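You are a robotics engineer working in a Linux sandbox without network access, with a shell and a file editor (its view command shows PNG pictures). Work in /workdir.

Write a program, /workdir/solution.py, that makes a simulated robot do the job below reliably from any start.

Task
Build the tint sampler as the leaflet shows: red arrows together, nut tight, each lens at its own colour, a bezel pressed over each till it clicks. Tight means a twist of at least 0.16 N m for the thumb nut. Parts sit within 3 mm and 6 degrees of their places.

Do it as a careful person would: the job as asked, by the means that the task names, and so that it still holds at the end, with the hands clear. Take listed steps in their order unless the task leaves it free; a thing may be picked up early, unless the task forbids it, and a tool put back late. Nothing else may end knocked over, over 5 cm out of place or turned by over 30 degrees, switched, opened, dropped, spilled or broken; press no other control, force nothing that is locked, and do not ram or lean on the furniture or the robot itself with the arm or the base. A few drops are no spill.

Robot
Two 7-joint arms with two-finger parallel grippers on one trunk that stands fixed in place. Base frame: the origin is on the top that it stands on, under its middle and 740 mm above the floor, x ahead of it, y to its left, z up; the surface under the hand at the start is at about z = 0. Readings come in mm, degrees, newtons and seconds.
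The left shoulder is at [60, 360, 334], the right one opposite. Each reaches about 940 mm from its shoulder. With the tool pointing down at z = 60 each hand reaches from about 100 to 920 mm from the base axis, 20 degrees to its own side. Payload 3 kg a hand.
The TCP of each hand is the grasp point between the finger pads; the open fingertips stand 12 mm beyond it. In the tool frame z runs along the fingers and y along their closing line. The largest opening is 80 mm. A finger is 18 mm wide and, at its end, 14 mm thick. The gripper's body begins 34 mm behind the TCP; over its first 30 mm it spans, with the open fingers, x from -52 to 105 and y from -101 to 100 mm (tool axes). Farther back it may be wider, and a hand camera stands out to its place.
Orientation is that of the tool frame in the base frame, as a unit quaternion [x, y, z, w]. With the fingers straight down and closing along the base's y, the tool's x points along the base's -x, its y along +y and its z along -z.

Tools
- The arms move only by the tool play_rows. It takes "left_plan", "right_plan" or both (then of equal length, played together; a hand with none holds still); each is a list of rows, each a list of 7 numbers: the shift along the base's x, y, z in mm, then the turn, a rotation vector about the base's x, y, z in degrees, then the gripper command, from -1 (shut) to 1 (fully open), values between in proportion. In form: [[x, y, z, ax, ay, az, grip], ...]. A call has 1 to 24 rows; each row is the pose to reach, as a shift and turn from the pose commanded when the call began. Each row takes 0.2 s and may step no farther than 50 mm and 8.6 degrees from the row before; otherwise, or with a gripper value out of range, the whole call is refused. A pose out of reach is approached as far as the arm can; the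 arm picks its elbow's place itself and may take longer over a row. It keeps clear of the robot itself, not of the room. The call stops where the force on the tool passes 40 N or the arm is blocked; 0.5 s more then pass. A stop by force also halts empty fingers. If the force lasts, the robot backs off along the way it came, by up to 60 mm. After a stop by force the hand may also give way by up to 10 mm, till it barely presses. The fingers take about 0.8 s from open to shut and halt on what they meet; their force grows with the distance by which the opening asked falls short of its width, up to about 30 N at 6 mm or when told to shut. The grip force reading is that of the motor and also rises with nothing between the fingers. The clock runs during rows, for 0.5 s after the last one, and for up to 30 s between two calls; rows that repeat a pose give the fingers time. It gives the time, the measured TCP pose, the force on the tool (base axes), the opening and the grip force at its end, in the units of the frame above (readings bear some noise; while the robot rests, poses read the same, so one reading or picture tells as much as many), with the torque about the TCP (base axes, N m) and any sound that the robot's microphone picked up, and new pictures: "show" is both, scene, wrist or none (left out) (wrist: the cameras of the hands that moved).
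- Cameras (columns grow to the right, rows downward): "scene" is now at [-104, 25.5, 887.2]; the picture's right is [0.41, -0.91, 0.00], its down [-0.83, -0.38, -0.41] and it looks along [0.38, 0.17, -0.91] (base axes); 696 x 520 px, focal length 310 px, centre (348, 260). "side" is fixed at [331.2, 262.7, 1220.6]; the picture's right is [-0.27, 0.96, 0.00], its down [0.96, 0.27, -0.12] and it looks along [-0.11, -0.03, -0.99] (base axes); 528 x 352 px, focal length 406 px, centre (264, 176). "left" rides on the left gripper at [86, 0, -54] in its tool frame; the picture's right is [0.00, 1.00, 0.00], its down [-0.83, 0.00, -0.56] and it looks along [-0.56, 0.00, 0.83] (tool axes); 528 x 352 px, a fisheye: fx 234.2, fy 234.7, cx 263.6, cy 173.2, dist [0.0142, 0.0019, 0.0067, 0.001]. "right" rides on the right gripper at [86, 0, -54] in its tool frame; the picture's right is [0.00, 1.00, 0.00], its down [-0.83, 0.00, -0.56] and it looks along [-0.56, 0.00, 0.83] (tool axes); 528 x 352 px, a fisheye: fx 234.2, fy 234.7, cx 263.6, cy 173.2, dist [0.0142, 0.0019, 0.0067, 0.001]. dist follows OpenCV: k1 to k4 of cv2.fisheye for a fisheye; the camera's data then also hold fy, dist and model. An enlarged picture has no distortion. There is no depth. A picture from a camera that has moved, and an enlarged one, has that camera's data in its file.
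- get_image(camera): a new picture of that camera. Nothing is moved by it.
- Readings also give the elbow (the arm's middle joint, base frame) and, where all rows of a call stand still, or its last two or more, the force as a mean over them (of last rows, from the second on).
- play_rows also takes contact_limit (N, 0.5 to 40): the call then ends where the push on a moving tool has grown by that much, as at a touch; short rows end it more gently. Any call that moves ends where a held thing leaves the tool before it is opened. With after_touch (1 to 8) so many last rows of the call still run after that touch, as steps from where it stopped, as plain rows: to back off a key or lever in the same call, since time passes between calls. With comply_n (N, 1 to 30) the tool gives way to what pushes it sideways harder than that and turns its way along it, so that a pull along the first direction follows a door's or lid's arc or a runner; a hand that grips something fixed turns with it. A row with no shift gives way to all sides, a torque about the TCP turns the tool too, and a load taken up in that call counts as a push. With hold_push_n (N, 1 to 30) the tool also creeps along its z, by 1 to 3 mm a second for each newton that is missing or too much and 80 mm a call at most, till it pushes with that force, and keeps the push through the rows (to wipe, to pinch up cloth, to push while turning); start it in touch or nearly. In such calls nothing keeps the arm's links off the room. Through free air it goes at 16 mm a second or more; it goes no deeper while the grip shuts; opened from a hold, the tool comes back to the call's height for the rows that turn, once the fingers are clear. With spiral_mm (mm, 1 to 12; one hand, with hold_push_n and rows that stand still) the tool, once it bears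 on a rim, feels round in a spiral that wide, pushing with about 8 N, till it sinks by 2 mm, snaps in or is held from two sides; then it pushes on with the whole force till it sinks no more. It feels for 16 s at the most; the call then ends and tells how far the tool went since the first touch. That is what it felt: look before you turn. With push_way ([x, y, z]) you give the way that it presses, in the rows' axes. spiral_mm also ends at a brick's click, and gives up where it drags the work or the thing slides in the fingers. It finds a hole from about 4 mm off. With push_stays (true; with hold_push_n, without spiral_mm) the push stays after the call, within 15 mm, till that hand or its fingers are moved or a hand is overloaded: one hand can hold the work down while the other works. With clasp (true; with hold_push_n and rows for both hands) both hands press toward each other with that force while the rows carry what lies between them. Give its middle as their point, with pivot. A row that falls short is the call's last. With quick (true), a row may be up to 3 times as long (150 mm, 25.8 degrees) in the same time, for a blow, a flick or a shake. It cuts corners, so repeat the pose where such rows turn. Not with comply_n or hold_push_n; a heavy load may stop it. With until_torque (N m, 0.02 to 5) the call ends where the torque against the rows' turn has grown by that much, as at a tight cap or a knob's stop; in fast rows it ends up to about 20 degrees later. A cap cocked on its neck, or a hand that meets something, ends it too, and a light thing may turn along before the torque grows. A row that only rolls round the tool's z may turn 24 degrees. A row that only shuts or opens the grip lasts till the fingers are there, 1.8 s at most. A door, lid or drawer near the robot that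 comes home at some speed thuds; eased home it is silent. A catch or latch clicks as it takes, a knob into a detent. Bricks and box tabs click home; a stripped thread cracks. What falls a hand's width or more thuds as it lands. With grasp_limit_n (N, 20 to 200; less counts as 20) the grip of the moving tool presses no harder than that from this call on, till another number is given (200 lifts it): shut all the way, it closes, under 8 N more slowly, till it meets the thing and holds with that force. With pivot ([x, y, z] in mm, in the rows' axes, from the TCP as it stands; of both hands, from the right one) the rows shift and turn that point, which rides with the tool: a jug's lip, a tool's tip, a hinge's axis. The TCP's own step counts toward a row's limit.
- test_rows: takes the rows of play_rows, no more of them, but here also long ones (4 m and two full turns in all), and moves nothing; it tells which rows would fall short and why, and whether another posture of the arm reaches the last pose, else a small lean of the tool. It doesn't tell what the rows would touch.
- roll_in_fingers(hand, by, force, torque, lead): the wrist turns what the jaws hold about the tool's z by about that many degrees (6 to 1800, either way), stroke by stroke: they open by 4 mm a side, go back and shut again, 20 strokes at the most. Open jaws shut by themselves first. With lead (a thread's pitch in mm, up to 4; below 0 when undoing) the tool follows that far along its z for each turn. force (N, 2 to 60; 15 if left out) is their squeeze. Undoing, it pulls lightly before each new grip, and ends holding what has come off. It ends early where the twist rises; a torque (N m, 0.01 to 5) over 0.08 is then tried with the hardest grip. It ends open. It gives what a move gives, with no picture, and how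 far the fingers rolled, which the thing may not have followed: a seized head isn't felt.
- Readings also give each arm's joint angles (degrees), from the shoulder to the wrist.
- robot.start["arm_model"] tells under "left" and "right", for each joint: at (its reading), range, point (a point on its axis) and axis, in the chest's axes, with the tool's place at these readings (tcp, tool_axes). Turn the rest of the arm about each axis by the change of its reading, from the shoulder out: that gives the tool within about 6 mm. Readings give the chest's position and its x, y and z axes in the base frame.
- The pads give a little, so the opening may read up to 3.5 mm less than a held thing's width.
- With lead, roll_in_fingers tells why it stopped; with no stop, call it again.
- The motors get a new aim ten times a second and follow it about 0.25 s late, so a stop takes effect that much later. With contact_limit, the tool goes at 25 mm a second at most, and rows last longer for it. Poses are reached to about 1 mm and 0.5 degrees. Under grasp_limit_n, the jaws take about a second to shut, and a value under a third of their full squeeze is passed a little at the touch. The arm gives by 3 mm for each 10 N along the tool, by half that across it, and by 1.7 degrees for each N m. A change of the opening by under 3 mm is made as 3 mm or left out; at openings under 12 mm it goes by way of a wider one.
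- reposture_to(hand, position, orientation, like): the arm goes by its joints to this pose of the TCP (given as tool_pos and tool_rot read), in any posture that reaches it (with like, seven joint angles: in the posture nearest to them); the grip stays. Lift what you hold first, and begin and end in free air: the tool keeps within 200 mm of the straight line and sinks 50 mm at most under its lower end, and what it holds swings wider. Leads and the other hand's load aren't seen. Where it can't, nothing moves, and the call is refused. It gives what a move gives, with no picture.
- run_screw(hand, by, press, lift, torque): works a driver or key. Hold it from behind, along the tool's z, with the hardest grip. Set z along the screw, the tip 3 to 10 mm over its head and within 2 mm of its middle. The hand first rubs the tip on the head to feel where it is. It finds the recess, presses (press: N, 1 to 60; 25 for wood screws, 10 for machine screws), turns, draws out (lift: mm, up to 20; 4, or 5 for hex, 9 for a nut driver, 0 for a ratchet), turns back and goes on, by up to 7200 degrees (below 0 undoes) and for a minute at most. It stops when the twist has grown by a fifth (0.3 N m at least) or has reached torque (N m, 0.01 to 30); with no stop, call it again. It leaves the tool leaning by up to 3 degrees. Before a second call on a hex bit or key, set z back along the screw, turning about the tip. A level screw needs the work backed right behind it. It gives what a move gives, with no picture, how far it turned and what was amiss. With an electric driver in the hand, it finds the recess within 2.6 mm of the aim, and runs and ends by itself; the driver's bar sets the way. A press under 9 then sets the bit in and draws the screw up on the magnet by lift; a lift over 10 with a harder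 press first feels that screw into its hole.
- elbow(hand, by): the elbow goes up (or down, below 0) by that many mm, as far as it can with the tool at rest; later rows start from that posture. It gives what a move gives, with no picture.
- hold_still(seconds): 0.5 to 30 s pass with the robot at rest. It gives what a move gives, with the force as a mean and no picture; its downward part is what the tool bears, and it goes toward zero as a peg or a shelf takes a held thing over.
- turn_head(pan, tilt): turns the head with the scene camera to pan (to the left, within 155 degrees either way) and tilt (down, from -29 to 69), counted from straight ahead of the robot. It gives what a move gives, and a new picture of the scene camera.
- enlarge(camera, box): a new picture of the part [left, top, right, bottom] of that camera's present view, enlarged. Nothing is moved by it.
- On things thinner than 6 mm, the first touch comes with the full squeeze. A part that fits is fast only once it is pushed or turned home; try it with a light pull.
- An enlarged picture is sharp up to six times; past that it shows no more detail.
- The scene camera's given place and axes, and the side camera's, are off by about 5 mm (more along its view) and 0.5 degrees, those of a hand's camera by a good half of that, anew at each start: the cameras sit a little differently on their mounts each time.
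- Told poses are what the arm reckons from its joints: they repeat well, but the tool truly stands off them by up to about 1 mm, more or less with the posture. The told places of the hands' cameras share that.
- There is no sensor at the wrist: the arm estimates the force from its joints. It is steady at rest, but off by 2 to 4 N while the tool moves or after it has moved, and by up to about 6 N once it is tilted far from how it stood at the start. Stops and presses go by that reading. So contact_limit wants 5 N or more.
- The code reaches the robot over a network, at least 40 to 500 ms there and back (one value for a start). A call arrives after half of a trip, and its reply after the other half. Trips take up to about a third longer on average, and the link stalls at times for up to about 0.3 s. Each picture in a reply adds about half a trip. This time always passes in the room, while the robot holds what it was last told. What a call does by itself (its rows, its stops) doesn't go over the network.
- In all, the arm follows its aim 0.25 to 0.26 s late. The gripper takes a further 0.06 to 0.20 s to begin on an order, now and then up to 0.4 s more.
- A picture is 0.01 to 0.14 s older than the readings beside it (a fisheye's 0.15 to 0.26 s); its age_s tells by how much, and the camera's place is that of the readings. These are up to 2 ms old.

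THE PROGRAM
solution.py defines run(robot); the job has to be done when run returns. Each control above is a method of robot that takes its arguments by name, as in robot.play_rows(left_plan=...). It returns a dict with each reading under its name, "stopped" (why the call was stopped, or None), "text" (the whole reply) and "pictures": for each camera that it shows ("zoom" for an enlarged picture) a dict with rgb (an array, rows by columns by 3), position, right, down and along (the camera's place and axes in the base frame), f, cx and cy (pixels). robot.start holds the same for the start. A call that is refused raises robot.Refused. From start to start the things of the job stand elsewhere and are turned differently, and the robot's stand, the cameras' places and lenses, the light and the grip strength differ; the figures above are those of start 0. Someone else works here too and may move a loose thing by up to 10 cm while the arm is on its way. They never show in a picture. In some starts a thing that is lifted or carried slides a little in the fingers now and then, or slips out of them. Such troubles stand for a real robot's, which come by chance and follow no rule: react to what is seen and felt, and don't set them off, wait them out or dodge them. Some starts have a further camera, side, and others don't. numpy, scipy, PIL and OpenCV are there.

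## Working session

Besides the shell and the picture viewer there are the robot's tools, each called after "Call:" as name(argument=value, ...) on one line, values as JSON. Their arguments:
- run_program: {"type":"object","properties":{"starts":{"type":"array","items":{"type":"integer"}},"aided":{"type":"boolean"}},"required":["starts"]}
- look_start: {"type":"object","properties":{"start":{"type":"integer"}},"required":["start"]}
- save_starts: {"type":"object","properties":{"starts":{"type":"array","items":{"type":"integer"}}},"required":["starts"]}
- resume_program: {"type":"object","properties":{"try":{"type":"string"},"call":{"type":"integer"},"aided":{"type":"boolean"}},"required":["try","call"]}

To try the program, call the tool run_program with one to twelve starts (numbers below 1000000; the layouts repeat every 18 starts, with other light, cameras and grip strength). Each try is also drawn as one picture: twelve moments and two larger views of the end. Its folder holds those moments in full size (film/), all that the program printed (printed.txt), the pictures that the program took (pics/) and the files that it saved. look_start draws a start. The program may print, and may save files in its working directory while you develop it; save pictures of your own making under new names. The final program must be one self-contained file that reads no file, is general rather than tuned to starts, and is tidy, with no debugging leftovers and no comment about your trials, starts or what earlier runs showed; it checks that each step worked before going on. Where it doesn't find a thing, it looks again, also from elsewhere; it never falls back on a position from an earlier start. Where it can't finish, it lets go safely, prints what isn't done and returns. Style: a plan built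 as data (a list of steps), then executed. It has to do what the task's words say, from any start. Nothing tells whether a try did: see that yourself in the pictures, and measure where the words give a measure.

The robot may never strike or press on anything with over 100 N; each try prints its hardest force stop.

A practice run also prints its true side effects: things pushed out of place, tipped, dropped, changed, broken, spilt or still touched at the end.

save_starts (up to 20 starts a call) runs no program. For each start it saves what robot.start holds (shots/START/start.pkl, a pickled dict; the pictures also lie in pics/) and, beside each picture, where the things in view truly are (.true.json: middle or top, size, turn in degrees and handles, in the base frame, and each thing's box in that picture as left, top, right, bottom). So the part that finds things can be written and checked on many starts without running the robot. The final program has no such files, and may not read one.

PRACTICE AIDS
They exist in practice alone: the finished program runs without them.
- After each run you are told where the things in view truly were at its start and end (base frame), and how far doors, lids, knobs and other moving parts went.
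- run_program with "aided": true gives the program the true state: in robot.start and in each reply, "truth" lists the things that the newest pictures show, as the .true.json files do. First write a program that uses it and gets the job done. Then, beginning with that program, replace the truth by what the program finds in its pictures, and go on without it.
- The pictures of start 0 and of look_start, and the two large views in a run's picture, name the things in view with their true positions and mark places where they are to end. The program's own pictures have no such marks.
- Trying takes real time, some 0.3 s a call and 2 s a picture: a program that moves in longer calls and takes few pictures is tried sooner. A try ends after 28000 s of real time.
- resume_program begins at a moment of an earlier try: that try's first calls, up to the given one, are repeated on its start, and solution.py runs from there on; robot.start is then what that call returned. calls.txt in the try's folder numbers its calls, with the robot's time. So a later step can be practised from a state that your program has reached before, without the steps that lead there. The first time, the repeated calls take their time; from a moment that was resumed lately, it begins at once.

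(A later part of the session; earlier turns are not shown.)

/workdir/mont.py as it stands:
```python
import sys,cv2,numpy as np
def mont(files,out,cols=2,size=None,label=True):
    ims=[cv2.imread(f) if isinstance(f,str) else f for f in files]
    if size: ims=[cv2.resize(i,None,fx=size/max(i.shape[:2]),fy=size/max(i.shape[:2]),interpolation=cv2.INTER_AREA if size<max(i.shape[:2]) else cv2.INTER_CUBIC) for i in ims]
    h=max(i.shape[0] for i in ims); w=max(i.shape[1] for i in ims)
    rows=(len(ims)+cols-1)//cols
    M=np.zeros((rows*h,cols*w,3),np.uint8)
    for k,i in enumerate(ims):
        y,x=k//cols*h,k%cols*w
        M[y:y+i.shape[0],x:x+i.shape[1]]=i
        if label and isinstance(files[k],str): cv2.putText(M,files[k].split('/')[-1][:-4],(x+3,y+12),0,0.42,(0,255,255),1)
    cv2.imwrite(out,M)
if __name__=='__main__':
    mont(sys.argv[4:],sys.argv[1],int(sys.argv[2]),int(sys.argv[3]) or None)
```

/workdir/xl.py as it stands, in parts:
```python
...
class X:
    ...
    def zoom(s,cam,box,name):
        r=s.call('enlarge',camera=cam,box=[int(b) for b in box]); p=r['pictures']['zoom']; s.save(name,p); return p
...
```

Call:
run_program(starts=[2,9], aided=true)

```text
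start 2: the program crashed; ended at 9 s after 7 calls; force stops 0; side effects: none; picture: runs/003_start2/film.png
truly, at the start (base frame, mm): sampler foot middle [340.0, 180.0, 29.0], turned -90.0 degrees; lens wheel middle [403.0, 507.0, 12.0], turned 179.0 degrees; tinted lens disc middle [300.0, -85.0, 23.0], turned -90.0 degrees; tinted lens disc middle [227.0, -151.0, 23.0], turned -88.0 degrees; tinted lens disc middle [301.0, -226.0, 23.0], turned -88.0 degrees; tinted lens disc middle [238.0, -11.0, 23.0], turned -113.0 degrees; tinted lens disc middle [227.0, -228.0, 23.0], turned -94.0 degrees; tinted lens disc middle [296.0, -158.0, 23.0], turned -81.0 degrees; tinted lens disc middle [230.0, -85.0, 23.0], turned -99.0 degrees; tinted lens disc middle [300.0, -15.0, 23.0], turned -90.0 degrees; thumb nut middle [455.0, 336.0, 8.0], turned -85.0 degrees; bezel ring middle [399.0, 6.0, 5.0], turned -5.0 degrees; bezel ring middle [129.0, 68.0, 5.0], turned -114.0 degrees; bezel ring middle [401.0, -324.0, 5.0], turned 94.0 degrees; bezel ring middle [399.0, -107.0, 5.0], turned 165.0 degrees; bezel ring middle [490.0, -15.0, 5.0], turned 155.0 degrees
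truly, at the end (base frame, mm): sampler foot middle [340.0, 180.0, 29.0], turned -90.0 degrees; lens wheel middle [403.0, 507.0, 12.0], turned 179.0 degrees; tinted lens disc middle [300.0, -85.0, 23.0], turned -90.0 degrees; tinted lens disc middle [227.0, -151.0, 23.0], turned -88.0 degrees; tinted lens disc middle [301.0, -226.0, 23.0], turned -88.0 degrees; tinted lens disc middle [238.0, -11.0, 23.0], turned -113.0 degrees; tinted lens disc middle [227.0, -228.0, 23.0], turned -94.0 degrees; tinted lens disc middle [296.0, -158.0, 23.0], turned -81.0 degrees; tinted lens disc middle [230.0, -85.0, 23.0], turned -99.0 degrees; tinted lens disc middle [300.0, -15.0, 23.0], turned -90.0 degrees; thumb nut middle [455.0, 336.0, 8.0], turned -85.0 degrees; bezel ring middle [399.0, 6.0, 5.0], turned -5.0 degrees; bezel ring middle [129.0, 68.0, 5.0], turned -114.0 degrees; bezel ring middle [401.0, -324.0, 5.0], turned 94.0 degrees; bezel ring middle [399.0, -107.0, 5.0], turned 165.0 degrees; bezel ring middle [490.0, -15.0, 5.0], turned 155.0 degrees
left at [420.  300.3 219.5] err [ 0.   0.3 -0.5] [-0.4 -0.2  0.3] F [-0.4, -0.5, -0.1] w 80.0 t 2.3 [5.9, -21.9, 3.8, 160.2, 2.6, 41.4, 67.7]
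left at [330.  420.  129.5] err [0.  0.7 0.8] [ 0.2  0.2 -0.1] F [2.7, 0.1, -2.1] w 80.0 t 5.5 [-59.2, -54.9, 88.7, 173.8, 65.2, 40.9, 51.2]
left at [330.4 418.4  48.1] err [ 0.4 -0.9 -0.6] [ 0.2  0.2 -0.2] F [0.8, 0.2, -0.5] w 80.0 t 6.7 [-82.5, -49.4, 118.0, 166.6, 87.6, 27.0, 39.7]
Traceback (most recent call last):
  File "solution.py", line 24, in run
    x.zoom_at('left',W,3,'w1'); x.zoom_at('left',W+[-32,-77,0],6,'w2'); x.zoom_at('left',N,6,'n1')
                                                                        ~~~~~~~~~^^^^^^^^^^^^^^^^^
  File "/workdir/xl.py", line 51, in zoom_at
    return s.zoom(h,[u[0]-264/k,u[1]-176/k,u[0]+264/k,u[1]+176/k],name)
           ~~~~~~^^^^^^^^^^^^^^^^^^^^^^^^^^^^^^^^^^^^^^^^^^^^^^^^^^^^^^
  File "/workdir/xl.py", line 45, in zoom
    r=s.call('enlarge',camera=cam,box=[int(b) for b in box]); p=r['pictures']['zoom']; s.save(name,p); return p
  File "/workdir/xl.py", line 14, in call
    r=getattr(s.r,name)(**k)
Refused: -56 is not a number from 0 to 528

start 9: the program ran to its end; ended at 2 s after 48 calls; force stops 0; side effects: none; picture: runs/003_start9/film.png
truly, at the start (base frame, mm): sampler foot middle [290.0, -270.0, 29.0], turned -90.0 degrees; lens wheel middle [286.0, 71.0, 12.0], turned 87.0 degrees; tinted lens disc middle [253.0, -534.0, 23.0], turned -92.0 degrees; tinted lens disc middle [186.0, -600.0, 23.0], turned -83.0 degrees; tinted lens disc middle [250.0, -675.0, 23.0], turned -90.0 degrees; tinted lens disc middle [174.0, -458.0, 23.0], turned -91.0 degrees; tinted lens disc middle [180.0, -675.0, 23.0], turned -90.0 degrees; tinted lens disc middle [250.0, -605.0, 23.0], turned -90.0 degrees; tinted lens disc middle [184.0, -541.0, 23.0], turned -87.0 degrees; tinted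 lens disc middle [245.0, -465.0, 23.0], turned -97.0 degrees; thumb nut middle [482.0, -105.0, 8.0], turned 17.0 degrees; bezel ring middle [-1.0, -491.0, 5.0], turned -45.0 degrees; bezel ring middle [487.0, -507.0, 5.0], turned 173.0 degrees; bezel ring middle [42.0, -707.0, 5.0], turned 94.0 degrees; bezel ring middle [327.0, -476.0, 5.0], turned -61.0 degrees; bezel ring middle [411.0, -476.0, 5.0], turned -93.0 degrees
truly, at the end (base frame, mm): sampler foot middle [290.0, -270.0, 29.0], turned -90.0 degrees; lens wheel middle [286.0, 71.0, 12.0], turned 87.0 degrees; tinted lens disc middle [253.0, -534.0, 23.0], turned -92.0 degrees; tinted lens disc middle [186.0, -600.0, 23.0], turned -83.0 degrees; tinted lens disc middle [250.0, -675.0, 23.0], turned -90.0 degrees; tinted lens disc middle [174.0, -458.0, 23.0], turned -91.0 degrees; tinted lens disc middle [180.0, -675.0, 23.0], turned -90.0 degrees; tinted lens disc middle [250.0, -605.0, 23.0], turned -90.0 degrees; tinted lens disc middle [184.0, -541.0, 23.0], turned -87.0 degrees; tinted lens disc middle [245.0, -465.0, 23.0], turned -97.0 degrees; thumb nut middle [482.0, -105.0, 8.0], turned 17.0 degrees; bezel ring middle [-1.0, -491.0, 5.0], turned -45.0 degrees; bezel ring middle [487.0, -507.0, 5.0], turned 173.0 degrees; bezel ring middle [42.0, -707.0, 5.0], turned 94.0 degrees; bezel ring middle [327.0, -476.0, 5.0], turned -61.0 degrees; bezel ring middle [411.0, -476.0, 5.0], turned -93.0 degrees
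f the arm reaches the last pose)
(290, -270, 50) -135 right hand would fall short: row 1, 2 (row 1: joint 2, 4 at its end (1 is at the shoulder); short by 331.0 mm and 76.0 degrees; another posture of the arm reaches the last pose)
(290, -270, 50) -90 right hand would fall short: row 1, 2 (row 1: joint 2, 4 at its end (1 is at the shoulder); short by 331.0 mm and 50.0 degrees; another posture of the arm reaches the last pose)
(290, -270, 50) -45 right hand would fall short: row 1, 2 (row 1: joint 2, 4 at its end (1 is at the shoulder); short by 331.0 mm and 25.0 degrees; another posture of the arm reaches the last pose)
(290, -270, 50) 0 right hand would fall short: row 1, 2 (row 1: joint 2, 4 at its end (1 is at the shoulder); short by 331.0 mm and 0.0 degrees; another posture of the arm reaches the last pose)
(290, -270, 50) 45 right hand would fall short: row 1, 2 (row 1: joint 2, 4 at its end (1 is at the shoulder); short by 331.0 mm and 25.0 degrees; another posture of the arm reaches the last pose)
(290, -270, 50) 90 right hand would fall short: row 1, 2 (row 1: joint 2, 4 at its end (1 is at the shoulder); short by 331.0 mm and 50.0 degrees; another posture of the arm reaches the last pose)
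(290, -270, 50) 135 right hand would fall short: row 1, 2 (row 1: the arm would meet the robot's body; short by 340.0 mm and 78.0 degrees; another posture of the arm reaches the last pose)
{'stopped': None, 'text': "right hand would fall short: row 1, 2 (row 1: the arm would meet the robot's body; short by 340.0 mm and 78.0 degrees; another posture of the arm reaches the last pose)", 'right hand would fall short': "row 1, 2 (row 1: the arm would meet the robot's body; short by 340.0 mm and 78.0 degrees; another posture of the arm reaches the last pose)", 'pictures': {}}
time_s: 0.0
left_tool_pos: [586.5, -116.8, 253.8]
left_tool_rot: [0.0, 1.0, 0.0, 0.0]
left_wrist_force: [0.0, 0.0, 0.0]
left_wrist_torque: [0.0, 0.0, 0.0]
left_width: 79.9
left_grip_force: 0.1
left_joint angles: [40.2, 32.9, 2.6, 83.0, -1.6, 64.1, 43.0]
left_elbow: [242.0, 202.0, 553.9]
right_tool_pos: [68.7, -779.9, 328.7]
right_tool_rot: [0.0, 1.0, 0.0, 0.0]
right_wrist_force: [0.0, 0.0, 0.0]
right_wrist_torque: [0.0, 0.0, 0.0]
right_width: 79.9
right_grip_force: 0.0
right_joint angles: [-85.7, -21.9, -3.0, 142.1, -1.3, 59.8, -87.8]
right_elbow: [53.0, -319.0, 658.0]
chest position: [-0.1, -0.1, 334.0]
chest axes: [[1.0, 0.0, 0.0], [0.0, 1.0, 0.0], [0.0, 0.0, 1.0]]
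head pan, tilt: [-42.7, 63.5]
```

```bash
cd /workdir; head -48 runs/003_start9/printed.txt | sed -e 's/right hand would fall short//; s/(1 is at the shoulder)//; s/row 1, 2//; s/another posture of the arm reaches the last pose/OTHER_OK/' | awk '{ $0=substr($0,1,22) " ... " substr($0,length($0)-60); print}' | head -48
python3 - <<'EOF'
s=open('xl.py').read()
s=s.replace("        return s.zoom(h,[u[0]-264/k,u[1]-176/k,u[0]+264/k,u[1]+176/k],name)","        a=min(175,264/k); u=np.clip(u,[a,a],[528-a,352-a])\n        return s.zoom(h,[u[0]-a,u[1]-a,u[0]+a,u[1]+a],name)")
open('xl.py','w').write(s)
EOF
```

```text
(174, -458, 35) -180 : ... ool turned by [-11.0, 11.0, 0.0] degrees about the base axes)
(174, -458, 35) -135 : ... .0 degrees; no clear posture reaches the last pose from here)
(174, -458, 35) -90 :  ... tool turned by [11.0, 11.0, 0.0] degrees about the base axes)
(174, -458, 35) -45 :  ... .0 degrees; no clear posture reaches the last pose from here)
(174, -458, 35) 0 :  ( ... tool turned by [11.0, 11.0, 0.0] degrees about the base axes)
(174, -458, 35) 45 :   ... .0 degrees; no clear posture reaches the last pose from here)
(174, -458, 35) 90 :   ... tool turned by [11.0, 11.0, 0.0] degrees about the base axes)
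(174, -458, 35) 135 :  ...  4 at its end ; short by 167.0 mm and 56.0 degrees; OTHER_OK)
(184, -541, 35) -180 : ... , 4 at its end ; short by 77.0 mm and 40.0 degrees; OTHER_OK)
(184, -541, 35) -135 : ... , 4 at its end ; short by 78.0 mm and 30.0 degrees; OTHER_OK)
(184, -541, 35) -90 :  ... , 4 at its end ; short by 77.0 mm and 20.0 degrees; OTHER_OK)
(184, -541, 35) -45 :  ... 2, 4 at its end ; short by 74.0 mm and 9.0 degrees; OTHER_OK)
(184, -541, 35) 0 :  ( ... 2, 4 at its end ; short by 74.0 mm and 0.0 degrees; OTHER_OK)
(184, -541, 35) 45 :   ... 2, 4 at its end ; short by 74.0 mm and 9.0 degrees; OTHER_OK)
(184, -541, 35) 90 :   ... , 4 at its end ; short by 77.0 mm and 20.0 degrees; OTHER_OK)
(184, -541, 35) 135 :  ... e robot's body; short by 101.0 mm and 40.0 degrees; OTHER_OK)
(245, -465, 35) -180 : ...  4 at its end ; short by 145.0 mm and 62.0 degrees; OTHER_OK)
(245, -465, 35) -135 : ...  4 at its end ; short by 145.0 mm and 46.0 degrees; OTHER_OK)
(245, -465, 35) -90 :  ...  4 at its end ; short by 144.0 mm and 31.0 degrees; OTHER_OK)
(245, -465, 35) -45 :  ...  4 at its end ; short by 145.0 mm and 16.0 degrees; OTHER_OK)
(245, -465, 35) 0 :  ( ... , 4 at its end ; short by 145.0 mm and 0.0 degrees; OTHER_OK)
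(245, -465, 35) 45 :   ...  4 at its end ; short by 145.0 mm and 16.0 degrees; OTHER_OK)
(245, -465, 35) 90 :   ...  4 at its end ; short by 144.0 mm and 31.0 degrees; OTHER_OK)
(245, -465, 35) 135 :  ...  4 at its end ; short by 145.0 mm and 46.0 degrees; OTHER_OK)
(213, -300, 35) -180 : ... 4 at its end ; short by 312.0 mm and 103.0 degrees; OTHER_OK)
(213, -300, 35) -135 : ...  4 at its end ; short by 312.0 mm and 77.0 degrees; OTHER_OK)
(213, -300, 35) -90 :  ... .0 degrees; no clear posture reaches the last pose from here)
(213, -300, 35) -45 :  ...  tool turned by [0.0, 30.0, 0.0] degrees about the base axes)
(213, -300, 35) 0 :  ( ...  tool turned by [0.0, 30.0, 0.0] degrees about the base axes)
(213, -300, 35) 45 :   ... ool turned by [-21.0, 21.0, 0.0] degrees about the base axes)
(213, -300, 35) 90 :   ... .0 degrees; no clear posture reaches the last pose from here)
(213, -300, 35) 135 :  ...  tool turned by [0.0, 30.0, 0.0] degrees about the base axes)
(-1, -491, 14) -180 :  ... .0 degrees; no clear posture reaches the last pose from here)
(-1, -491, 14) -135 :  ... .0 degrees; no clear posture reaches the last pose from here)
(-1, -491, 14) -90 :   ... .0 degrees; no clear posture reaches the last pose from here)
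(-1, -491, 14) -45 :   ... .0 degrees; no clear posture reaches the last pose from here)
(-1, -491, 14) 0 :  (r ... .0 degrees; no clear posture reaches the last pose from here)
(-1, -491, 14) 45 :  ( ... .0 degrees; no clear posture reaches the last pose from here)
(-1, -491, 14) 90 :  ( ... tool turned by [21.0, 21.0, 0.0] degrees about the base axes)
(-1, -491, 14) 135 :   ... .0 degrees; no clear posture reaches the last pose from here)
(290, -270, 50) -180 : ...  robot's body; short by 334.0 mm and 102.0 degrees; OTHER_OK)
(290, -270, 50) -135 : ...  4 at its end ; short by 331.0 mm and 76.0 degrees; OTHER_OK)
(290, -270, 50) -90 :  ...  4 at its end ; short by 331.0 mm and 50.0 degrees; OTHER_OK)
(290, -270, 50) -45 :  ...  4 at its end ; short by 331.0 mm and 25.0 degrees; OTHER_OK)
(290, -270, 50) 0 :  ( ... , 4 at its end ; short by 331.0 mm and 0.0 degrees; OTHER_OK)
(290, -270, 50) 45 :   ...  4 at its end ; short by 331.0 mm and 25.0 degrees; OTHER_OK)
(290, -270, 50) 90 :   ...  4 at its end ; short by 331.0 mm and 50.0 degrees; OTHER_OK)
(290, -270, 50) 135 :  ... e robot's body; short by 340.0 mm and 78.0 degrees; OTHER_OK)
```

Call:
run_program(starts=[2])

```text
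start 2: the program ran to its end; ended at 43 s after 36 calls; force stops 0; side effects: none; picture: runs/004_start2/film.png
truly, at the start (base frame, mm): sampler foot middle [340.0, 180.0, 29.0], turned -90.0 degrees; lens wheel middle [403.0, 507.0, 12.0], turned 179.0 degrees; tinted lens disc middle [300.0, -85.0, 23.0], turned -90.0 degrees; tinted lens disc middle [227.0, -151.0, 23.0], turned -88.0 degrees; tinted lens disc middle [301.0, -226.0, 23.0], turned -88.0 degrees; tinted lens disc middle [238.0, -11.0, 23.0], turned -113.0 degrees; tinted lens disc middle [227.0, -228.0, 23.0], turned -94.0 degrees; tinted lens disc middle [296.0, -158.0, 23.0], turned -81.0 degrees; tinted lens disc middle [230.0, -85.0, 23.0], turned -99.0 degrees; tinted lens disc middle [300.0, -15.0, 23.0], turned -90.0 degrees; thumb nut middle [455.0, 336.0, 8.0], turned -85.0 degrees; bezel ring middle [399.0, 6.0, 5.0], turned -5.0 degrees; bezel ring middle [129.0, 68.0, 5.0], turned -114.0 degrees; bezel ring middle [401.0, -324.0, 5.0], turned 94.0 degrees; bezel ring middle [399.0, -107.0, 5.0], turned 165.0 degrees; bezel ring middle [490.0, -15.0, 5.0], turned 155.0 degrees
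truly, at the end (base frame, mm): sampler foot middle [340.0, 180.0, 29.0], turned -90.0 degrees; lens wheel middle [403.0, 507.0, 12.0], turned 179.0 degrees; tinted lens disc middle [300.0, -85.0, 23.0], turned -90.0 degrees; tinted lens disc middle [227.0, -151.0, 23.0], turned -88.0 degrees; tinted lens disc middle [301.0, -226.0, 23.0], turned -88.0 degrees; tinted lens disc middle [238.0, -11.0, 23.0], turned -113.0 degrees; tinted lens disc middle [227.0, -228.0, 23.0], turned -94.0 degrees; tinted lens disc middle [296.0, -158.0, 23.0], turned -81.0 degrees; tinted lens disc middle [230.0, -85.0, 23.0], turned -99.0 degrees; tinted lens disc middle [300.0, -15.0, 23.0], turned -90.0 degrees; thumb nut middle [455.0, 336.0, 8.0], turned -85.0 degrees; bezel ring middle [399.0, 6.0, 5.0], turned -5.0 degrees; bezel ring middle [129.0, 68.0, 5.0], turned -114.0 degrees; bezel ring middle [401.0, -324.0, 5.0], turned 94.0 degrees; bezel ring middle [399.0, -107.0, 5.0], turned 165.0 degrees; bezel ring middle [490.0, -15.0, 5.0], turned 155.0 degrees
left at [419.8 300.5 219.9] err [-0.2  0.5 -0.1] [-0.3 -0.3  0. ] F [-0.5, -0.3, -0.4] w 80.0 t 2.3 [5.9, -22.1, 3.8, 160.3, 2.5, 41.4, 67.5]
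left at [330.2 419.3 128.5] err [ 0.2  0.  -0.2] [0.2 0.3 0.1] F [2.7, 0.6, -2.1] w 80.0 t 5.5 [-59.3, -54.1, 88.7, 173.8, 64.4, 40.4, 51.9]
left at [330.2 419.4  48.6] err [ 0.2  0.1 -0.1] [ 0.  -0.1 -0.1] F [0.9, -0.2, -0.9] w 80.0 t 6.6 [-83.5, -48.0, 118.2, 166.7, 87.4, 25.6, 39.4]
left at [434.3 560.5 120.5] err [ 0.1 -0.5  0.7] [ 0.1  0.4 -0.1] F [0.2, 1.0, 0.9] w 80.0 t 11.0 [-136.4, -38.2, 105.6, 135.5, 49.9, 67.3, -7.7]
left at [399.5 559.8 260.4] err [-0.5 -0.2  0.4] [ 0.   0.  -0.5] F [0.1, 0.1, -0.2] w 80.0 t 15.7 [-89.3, -38.7, 58.1, 150.0, 38.1, 59.3, -60.1]
right at [339.8   0.  219.8] err [-0.2  0.  -0.2] [-0.1 -0.2  0.2] F [-0.4, -0.1, 0.3] w 80.0 t 18.9 [32.2, -6.3, 20.1, 143.9, 2.7, 42.0, -39.8]
right at [339.6 105.4 115.9] err [-0.4 -0.6 -0.1] [-0.3  0.2 -0.2] F [0.4, -0.6, -0.3] w 80.0 t 20.5 [38.2, 20.6, 20.1, 128.4, -12.8, 33.1, -21.9]
right at [340.5 120.2  54.2] err [0.5 0.9 0.5] [ 0.3  0.1 -0.3] F [-0.7, 0.7, -0.1] w 80.0 t 22.1 [29.9, 32.3, 24.9, 134.7, -10.2, -0.2, -30.0]
right at [340.1 105.6 116.3] err [ 0.1 -0.4  0.3] [-0.  -0.3  0.2] F [-0.2, 0.7, -0.6] w 80.0 t 25.1 [38.8, 20.4, 19.5, 128.6, -12.9, 32.5, -22.1]
right at [330.5 223.1 109.5] err [ 0.5  0.8 -0.3] [-0.1  0.6 -0. ] F [-1.0, -1.2, -0.2] w 80.0 t 26.5 [55.6, 43.9, 14.6, 85.8, -18.0, 71.6, -13.4]
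right at [ 373.  -155.2  115.7] err [ 0.   0.3 -0.3] [ 0.1 -0.1  0.1] F [-0.3, 0.2, 0.5] w 80.0 t 31.0 [27.2, -1.8, 6.1, 161.1, 0.5, 20.5, -27.3]
right at [ 418.7 -114.4   39.4] err [-0.9 -0.4  0.7] [ 0.  -0.3  0.2] F [-1.2, 0.0, 1.6] w 80.0 t 33.2 [-5.2, 29.1, 39.6, 154.7, 26.5, -17.3, -58.9]
right at [ 413.1 -125.7  115.9] err [ 0.1 -0.2 -0.1] [-0.1 -0.2 -0.3] F [-0.9, 1.0, -0.1] w 80.0 t 36.3 [38.7, 4.6, -5.0, 152.1, 0.6, 23.3, -26.5]
right at [ 413.2 -125.5  115.5] err [ 0.1  0.2 -0.4] [ 0.   0.2 -0. ] F [-1.1, 1.0, 0.0] w 0.0 t 37.9 [38.5, 4.7, -4.8, 152.0, 0.8, 23.3, -26.7]
right at [ 413.2 -125.5  115.5] err [0. 0. 0.] [0. 0. 0.] F [-0.8, 0.9, -0.1] w 0.0 t 38.9 [38.5, 4.7, -4.8, 152.0, 0.8, 23.3, -26.7]
right at [ 413.2 -125.5  115.5] err [0. 0. 0.] [0. 0. 0.] F [-0.9, 1.0, 0.1] w 44.1 t 41.6 [38.5, 4.7, -4.8, 152.0, 0.8, 23.3, -26.7]
right at [ 413.2 -125.5  115.5] err [0. 0. 0.] [0. 0. 0.] F [-0.8, 1.1, 0.2] w 44.1 t 42.7 [38.5, 4.7, -4.8, 152.0, 0.8, 23.3, -26.7]
```

```bash
cd /workdir/runs/004_start2; python3 ../../mont.py ../../v/b.png 3 0 w1.png w2.png n1.png f1.png b1.png l1.png w4.png g1.png g2.png
```

```text
(no output)
```

View /workdir/v/b.png

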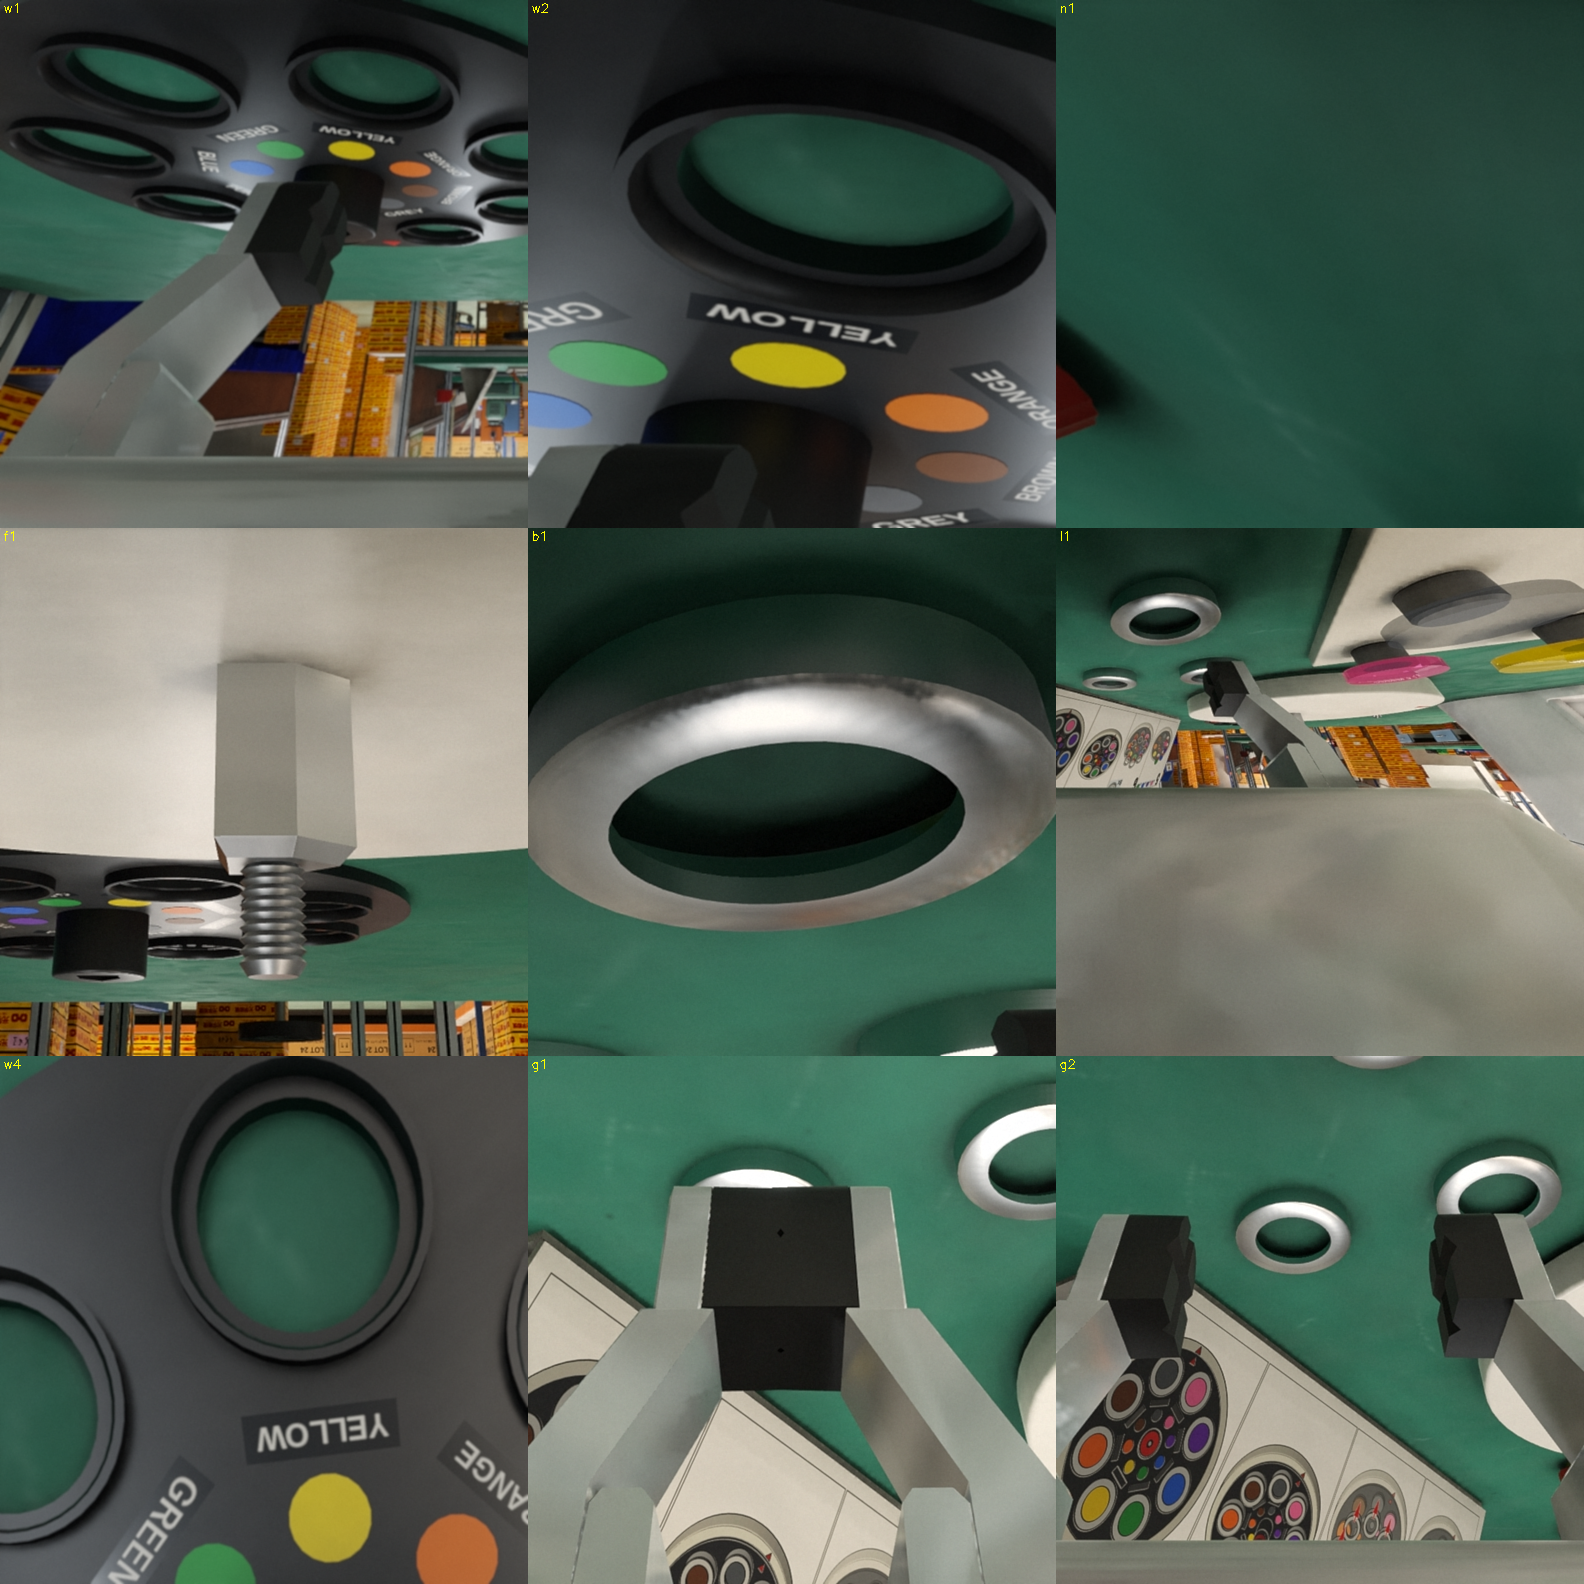

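```bash
cd /workdir; cat > meas.py <<'EOF'
import numpy as np, pickle, cv2
from scipy.spatial.transform import Rotation as Rot
from scipy.optimize import least_squares
from scipy.ndimage import map_coordinates, gaussian_filter
def load(f): return pickle.load(open(f,'rb'))
def proj(p,P,c=np.zeros(6)):
    A=np.array([p['right'],p['down'],p['along']])
    v=(P-p['position'])@A.T
    v=(v-c[:3])@Rot.from_rotvec(c[3:],degrees=True).as_matrix()
    return v[...,:2]/v[...,2:]*p['f']+[p['cx'],p['cy']]
def back(p,uv,z,c=np.zeros(6)):
    A=np.array([p['right'],p['down'],p['along']])
    uv=np.array(uv,float)
    d=np.concatenate([(uv-[p['cx'],p['cy']])/p['f'],np.ones(uv.shape[:-1]+(1,))],-1)@Rot.from_rotvec(c[3:],degrees=True).as_matrix().T@A
    o=p['position']+c[:3]@A
    return o+d*((z-o[2])/d[...,2:])
def circ(x,y,z,r,n=72,a0=0,a1=360):
    a=np.radians(np.linspace(a0,a1,n,endpoint=False)); return np.c_[x+r*np.cos(a),y+r*np.sin(a),np.full(n,z*1.)]
def draw(p,curves,c=np.zeros(6),k=1,gam=.6,col=(0,255,255)):
    im=((p['rgb'][...,::-1]/255.)**gam*255).astype(np.uint8); im=cv2.resize(im,None,fx=k,fy=k,interpolation=cv2.INTER_CUBIC)
    for P in curves:
        for u in proj(p,P,c):
            if np.all(np.abs(u)<5000): cv2.circle(im,tuple(np.round((u*k-.5)*16).astype(int)),8,col,-1,cv2.LINE_AA,4)
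    return im
def edges(p,U,N,w,chan=None,pol=0):
    im=np.log(p['rgb'].astype(float)+10)
    t=np.arange(-w,w+.01,.5)
    Q=U[:,None]+N[:,None]*t[None,:,None]-.5
    T=np.c_[-N[:,1],N[:,0]]
    pr=np.stack([sum(map_coordinates(im[...,i],[(Q+T[:,None]*s)[...,1],(Q+T[:,None]*s)[...,0]],order=1,mode='nearest') for s in(-2,-1,0,1,2))/5 for i in range(3)],-1)
    if chan is not None: pr=pr@np.array(chan,float)[:,None]
    g=gaussian_filter(pr,[0,1.5,0],order=[0,1,0],mode='nearest')
    m=np.linalg.norm(g,axis=-1) if not pol else g[...,0]*pol
    i=np.clip(m.argmax(1),1,len(t)-2); r=np.arange(len(U))
    a,b,c=m[r,i-1],m[r,i],m[r,i+1]
    off=t[i]+.5*np.clip(.5*(a-c)/np.minimum(a-2*b+c,-1e-9),-1,1)
    ok=(U>3).all(1)&(U<np.array(im.shape[1::-1])-3).all(1)&(b>=a)&(b>=c)
    return U+N*off[:,None],b*ok
EOF
cat > m1.py <<'EOF'
from meas import *
from mont import mont
P={n:load(f'runs/002_start2/{n}.pkl') for n in['wheel_b','wheel_c','wheel_d','wheel_e']}
P.update({n:load(f'runs/004_start2/{n}.pkl') for n in['w1','w2','w3','w4','w5','w6']})
for n,p in P.items(): print(n,p['f'],p['position'])
def model(q):
    x,y,a,rd,rdot,zp=q[:6]
    return [circ(x+rd*np.cos(t),y+rd*np.sin(t),zp,rdot,24) for t in np.radians(a+22.5+45*np.arange(8))]
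q=np.array([403,507,89,30.5,7.3,4.]); c=np.zeros(6)
names=['wheel_b','wheel_c','wheel_e','w2','w3','w4','w6','w1']
sh={n:np.zeros(3) for n in names}
for w in(4,3,2,1.2,.8,.6):
    obs=[]
    for n in names:
        p=P[n]
        for k,C in enumerate(model(q)):
            U=proj(p,C+sh[n],c); T=np.roll(U,-1,0)-np.roll(U,1,0); N=np.c_[T[:,1],-T[:,0]]; N/=np.linalg.norm(N,axis=1)[:,None]
            s=p['f']/np.linalg.norm(C[0]-p['position'])
            E,m=edges(p,U,N,max(2,w*s)); obs.append((n,k,E,N,m>.03,s))
    def res(v):
        M=model(v[:6]); r=[]; S=dict(zip(names,v[12:].reshape(-1,3)))
        for n,k,E,N,ok,s in obs: r.append((((proj(P[n],M[k]+S[n],v[6:12])-E)*N).sum(1))[ok])
        return np.concatenate(r+[v[6:9]/3*.3,v[9:12]/.3*.3,v[12:]/.4*.3,(v[:2]-[403,507])])
    r=least_squares(res,np.r_[q,c,np.concatenate([sh[n] for n in names])],loss='soft_l1',f_scale=.3); q=r.x[:6]; c=r.x[6:12]; sh=dict(zip(names,r.x[12:].reshape(-1,3)))
    print(np.round(q,2),np.round(c,2),np.median(np.abs(r.fun)))
print({n:np.round(v,2) for n,v in sh.items()})
pickle.dump((q,c,sh),open('m1.pkl','wb'))
EOF
python3 m1.py
```

```text
wheel_b 257.5 [384.6 506.2 268.9]
wheel_c 779.1 [384.6 506.2 268.9]
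wheel_d 195.8 [251.9 505.6 167.4]
wheel_e 901.9 [252.  505.6 167.5]
w1 474.6 [331.6 319.2  70.1]
w2 1201.0 [331.6 319.2  70. ]
w3 247.2 [404.6 505.8 200.1]
w4 977.0 [404.6 505.5 199.9]
w5 1330.9 [404.6 505.5 199.9]
w6 1292.4 [404.6 505.5 199.9]
[403.76 509.02  88.04  31.56   7.28   5.05] [-2.28  8.    3.29  1.29  0.4   0.94] 0.9374235484998418
[404.95 507.29  89.04  32.14   7.62   4.23] [-2.73  2.22  1.87 -0.23  0.1  -0.17] 0.33786176697395015
[404.84 507.25  89.22  32.16   7.63   4.38] [-2.59  1.86  1.56 -0.31  0.08 -0.36] 0.30773609564341686
[404.87 507.29  89.24  32.16   7.63   4.41] [-2.69  1.75  1.53 -0.35  0.12 -0.37] 0.29738553914510235
[404.87 507.28  89.23  32.16   7.63   4.39] [-2.71  1.74  1.55 -0.35  0.12 -0.37] 0.2931758478768185
[404.87 507.28  89.22  32.16   7.63   4.38] [-2.69  1.74  1.57 -0.35  0.12 -0.36] 0.28889657917295997
{'wheel_b': array([0.02, 0.31, 1.08]), 'wheel_c': array([-0.09,  0.35, -0.11]), 'wheel_e': array([-0.03,  0.24, -0.14]), 'w2': array([-0.  , -0.31,  0.19]), 'w3': array([0.23, 0.07, 0.07]), 'w4': array([ 0.21, -0.2 , -0.36]), 'w6': array([ 0.15, -0.13, -0.31]), 'w1': array([0.1 , 0.15, 0.14])}
```

```bash
cd /workdir; cat > m2.py <<'EOF'
from meas import *
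from mont import mont
q,c,sh=pickle.load(open('m1.pkl','rb'))
P={n:load(f'runs/004_start2/{n}.pkl') for n in['w1','w2','w3','w4','w5','w6']}
x,y,a=q[:3]
def pk(k,R=78): t=np.radians(a+22.5+45*k); return x+R*np.cos(t),y+R*np.sin(t)
# manual points
for n,pts in dict(w4=[(199,150),(399,150),(299,276),(299,42),(162,150),(432,150),(170,150),(424,150)]).items():
    for z in(0,4,7): print(z,np.round(back(P[n],pts,z,c)[:,:2]-[x,y]-sh[n][:2],1).tolist())
ims=[]
for n in('w2','w4'):
    X,Y=pk(3)
    cur=[circ(X,Y,z,r,60)+sh[n] for r,z in[(17.5,0),(17.5,4),(20.7,4),(20.7,7),(22.5,7),(22.5,4)]]
    ims.append(draw(P[n],cur,c,2,.45)[:800])
mont(ims,'v/a.png',2)
EOF
python3 m2.py
```

```text
0 [[-18.2, -85.4], [-48.7, -68.2], [-23.6, -59.9], [-41.5, -90.5], [-12.6, -88.6], [-53.8, -65.3], [-13.8, -87.9], [-52.5, -66.0]]
4 [[-17.8, -83.7], [-47.7, -66.8], [-23.1, -58.7], [-40.6, -88.7], [-12.3, -86.8], [-52.6, -64.0], [-13.5, -86.2], [-51.4, -64.7]]
7 [[-17.5, -82.4], [-46.9, -65.8], [-22.7, -57.8], [-39.9, -87.4], [-12.0, -85.5], [-51.8, -63.1], [-13.2, -84.9], [-50.6, -63.7]]
```

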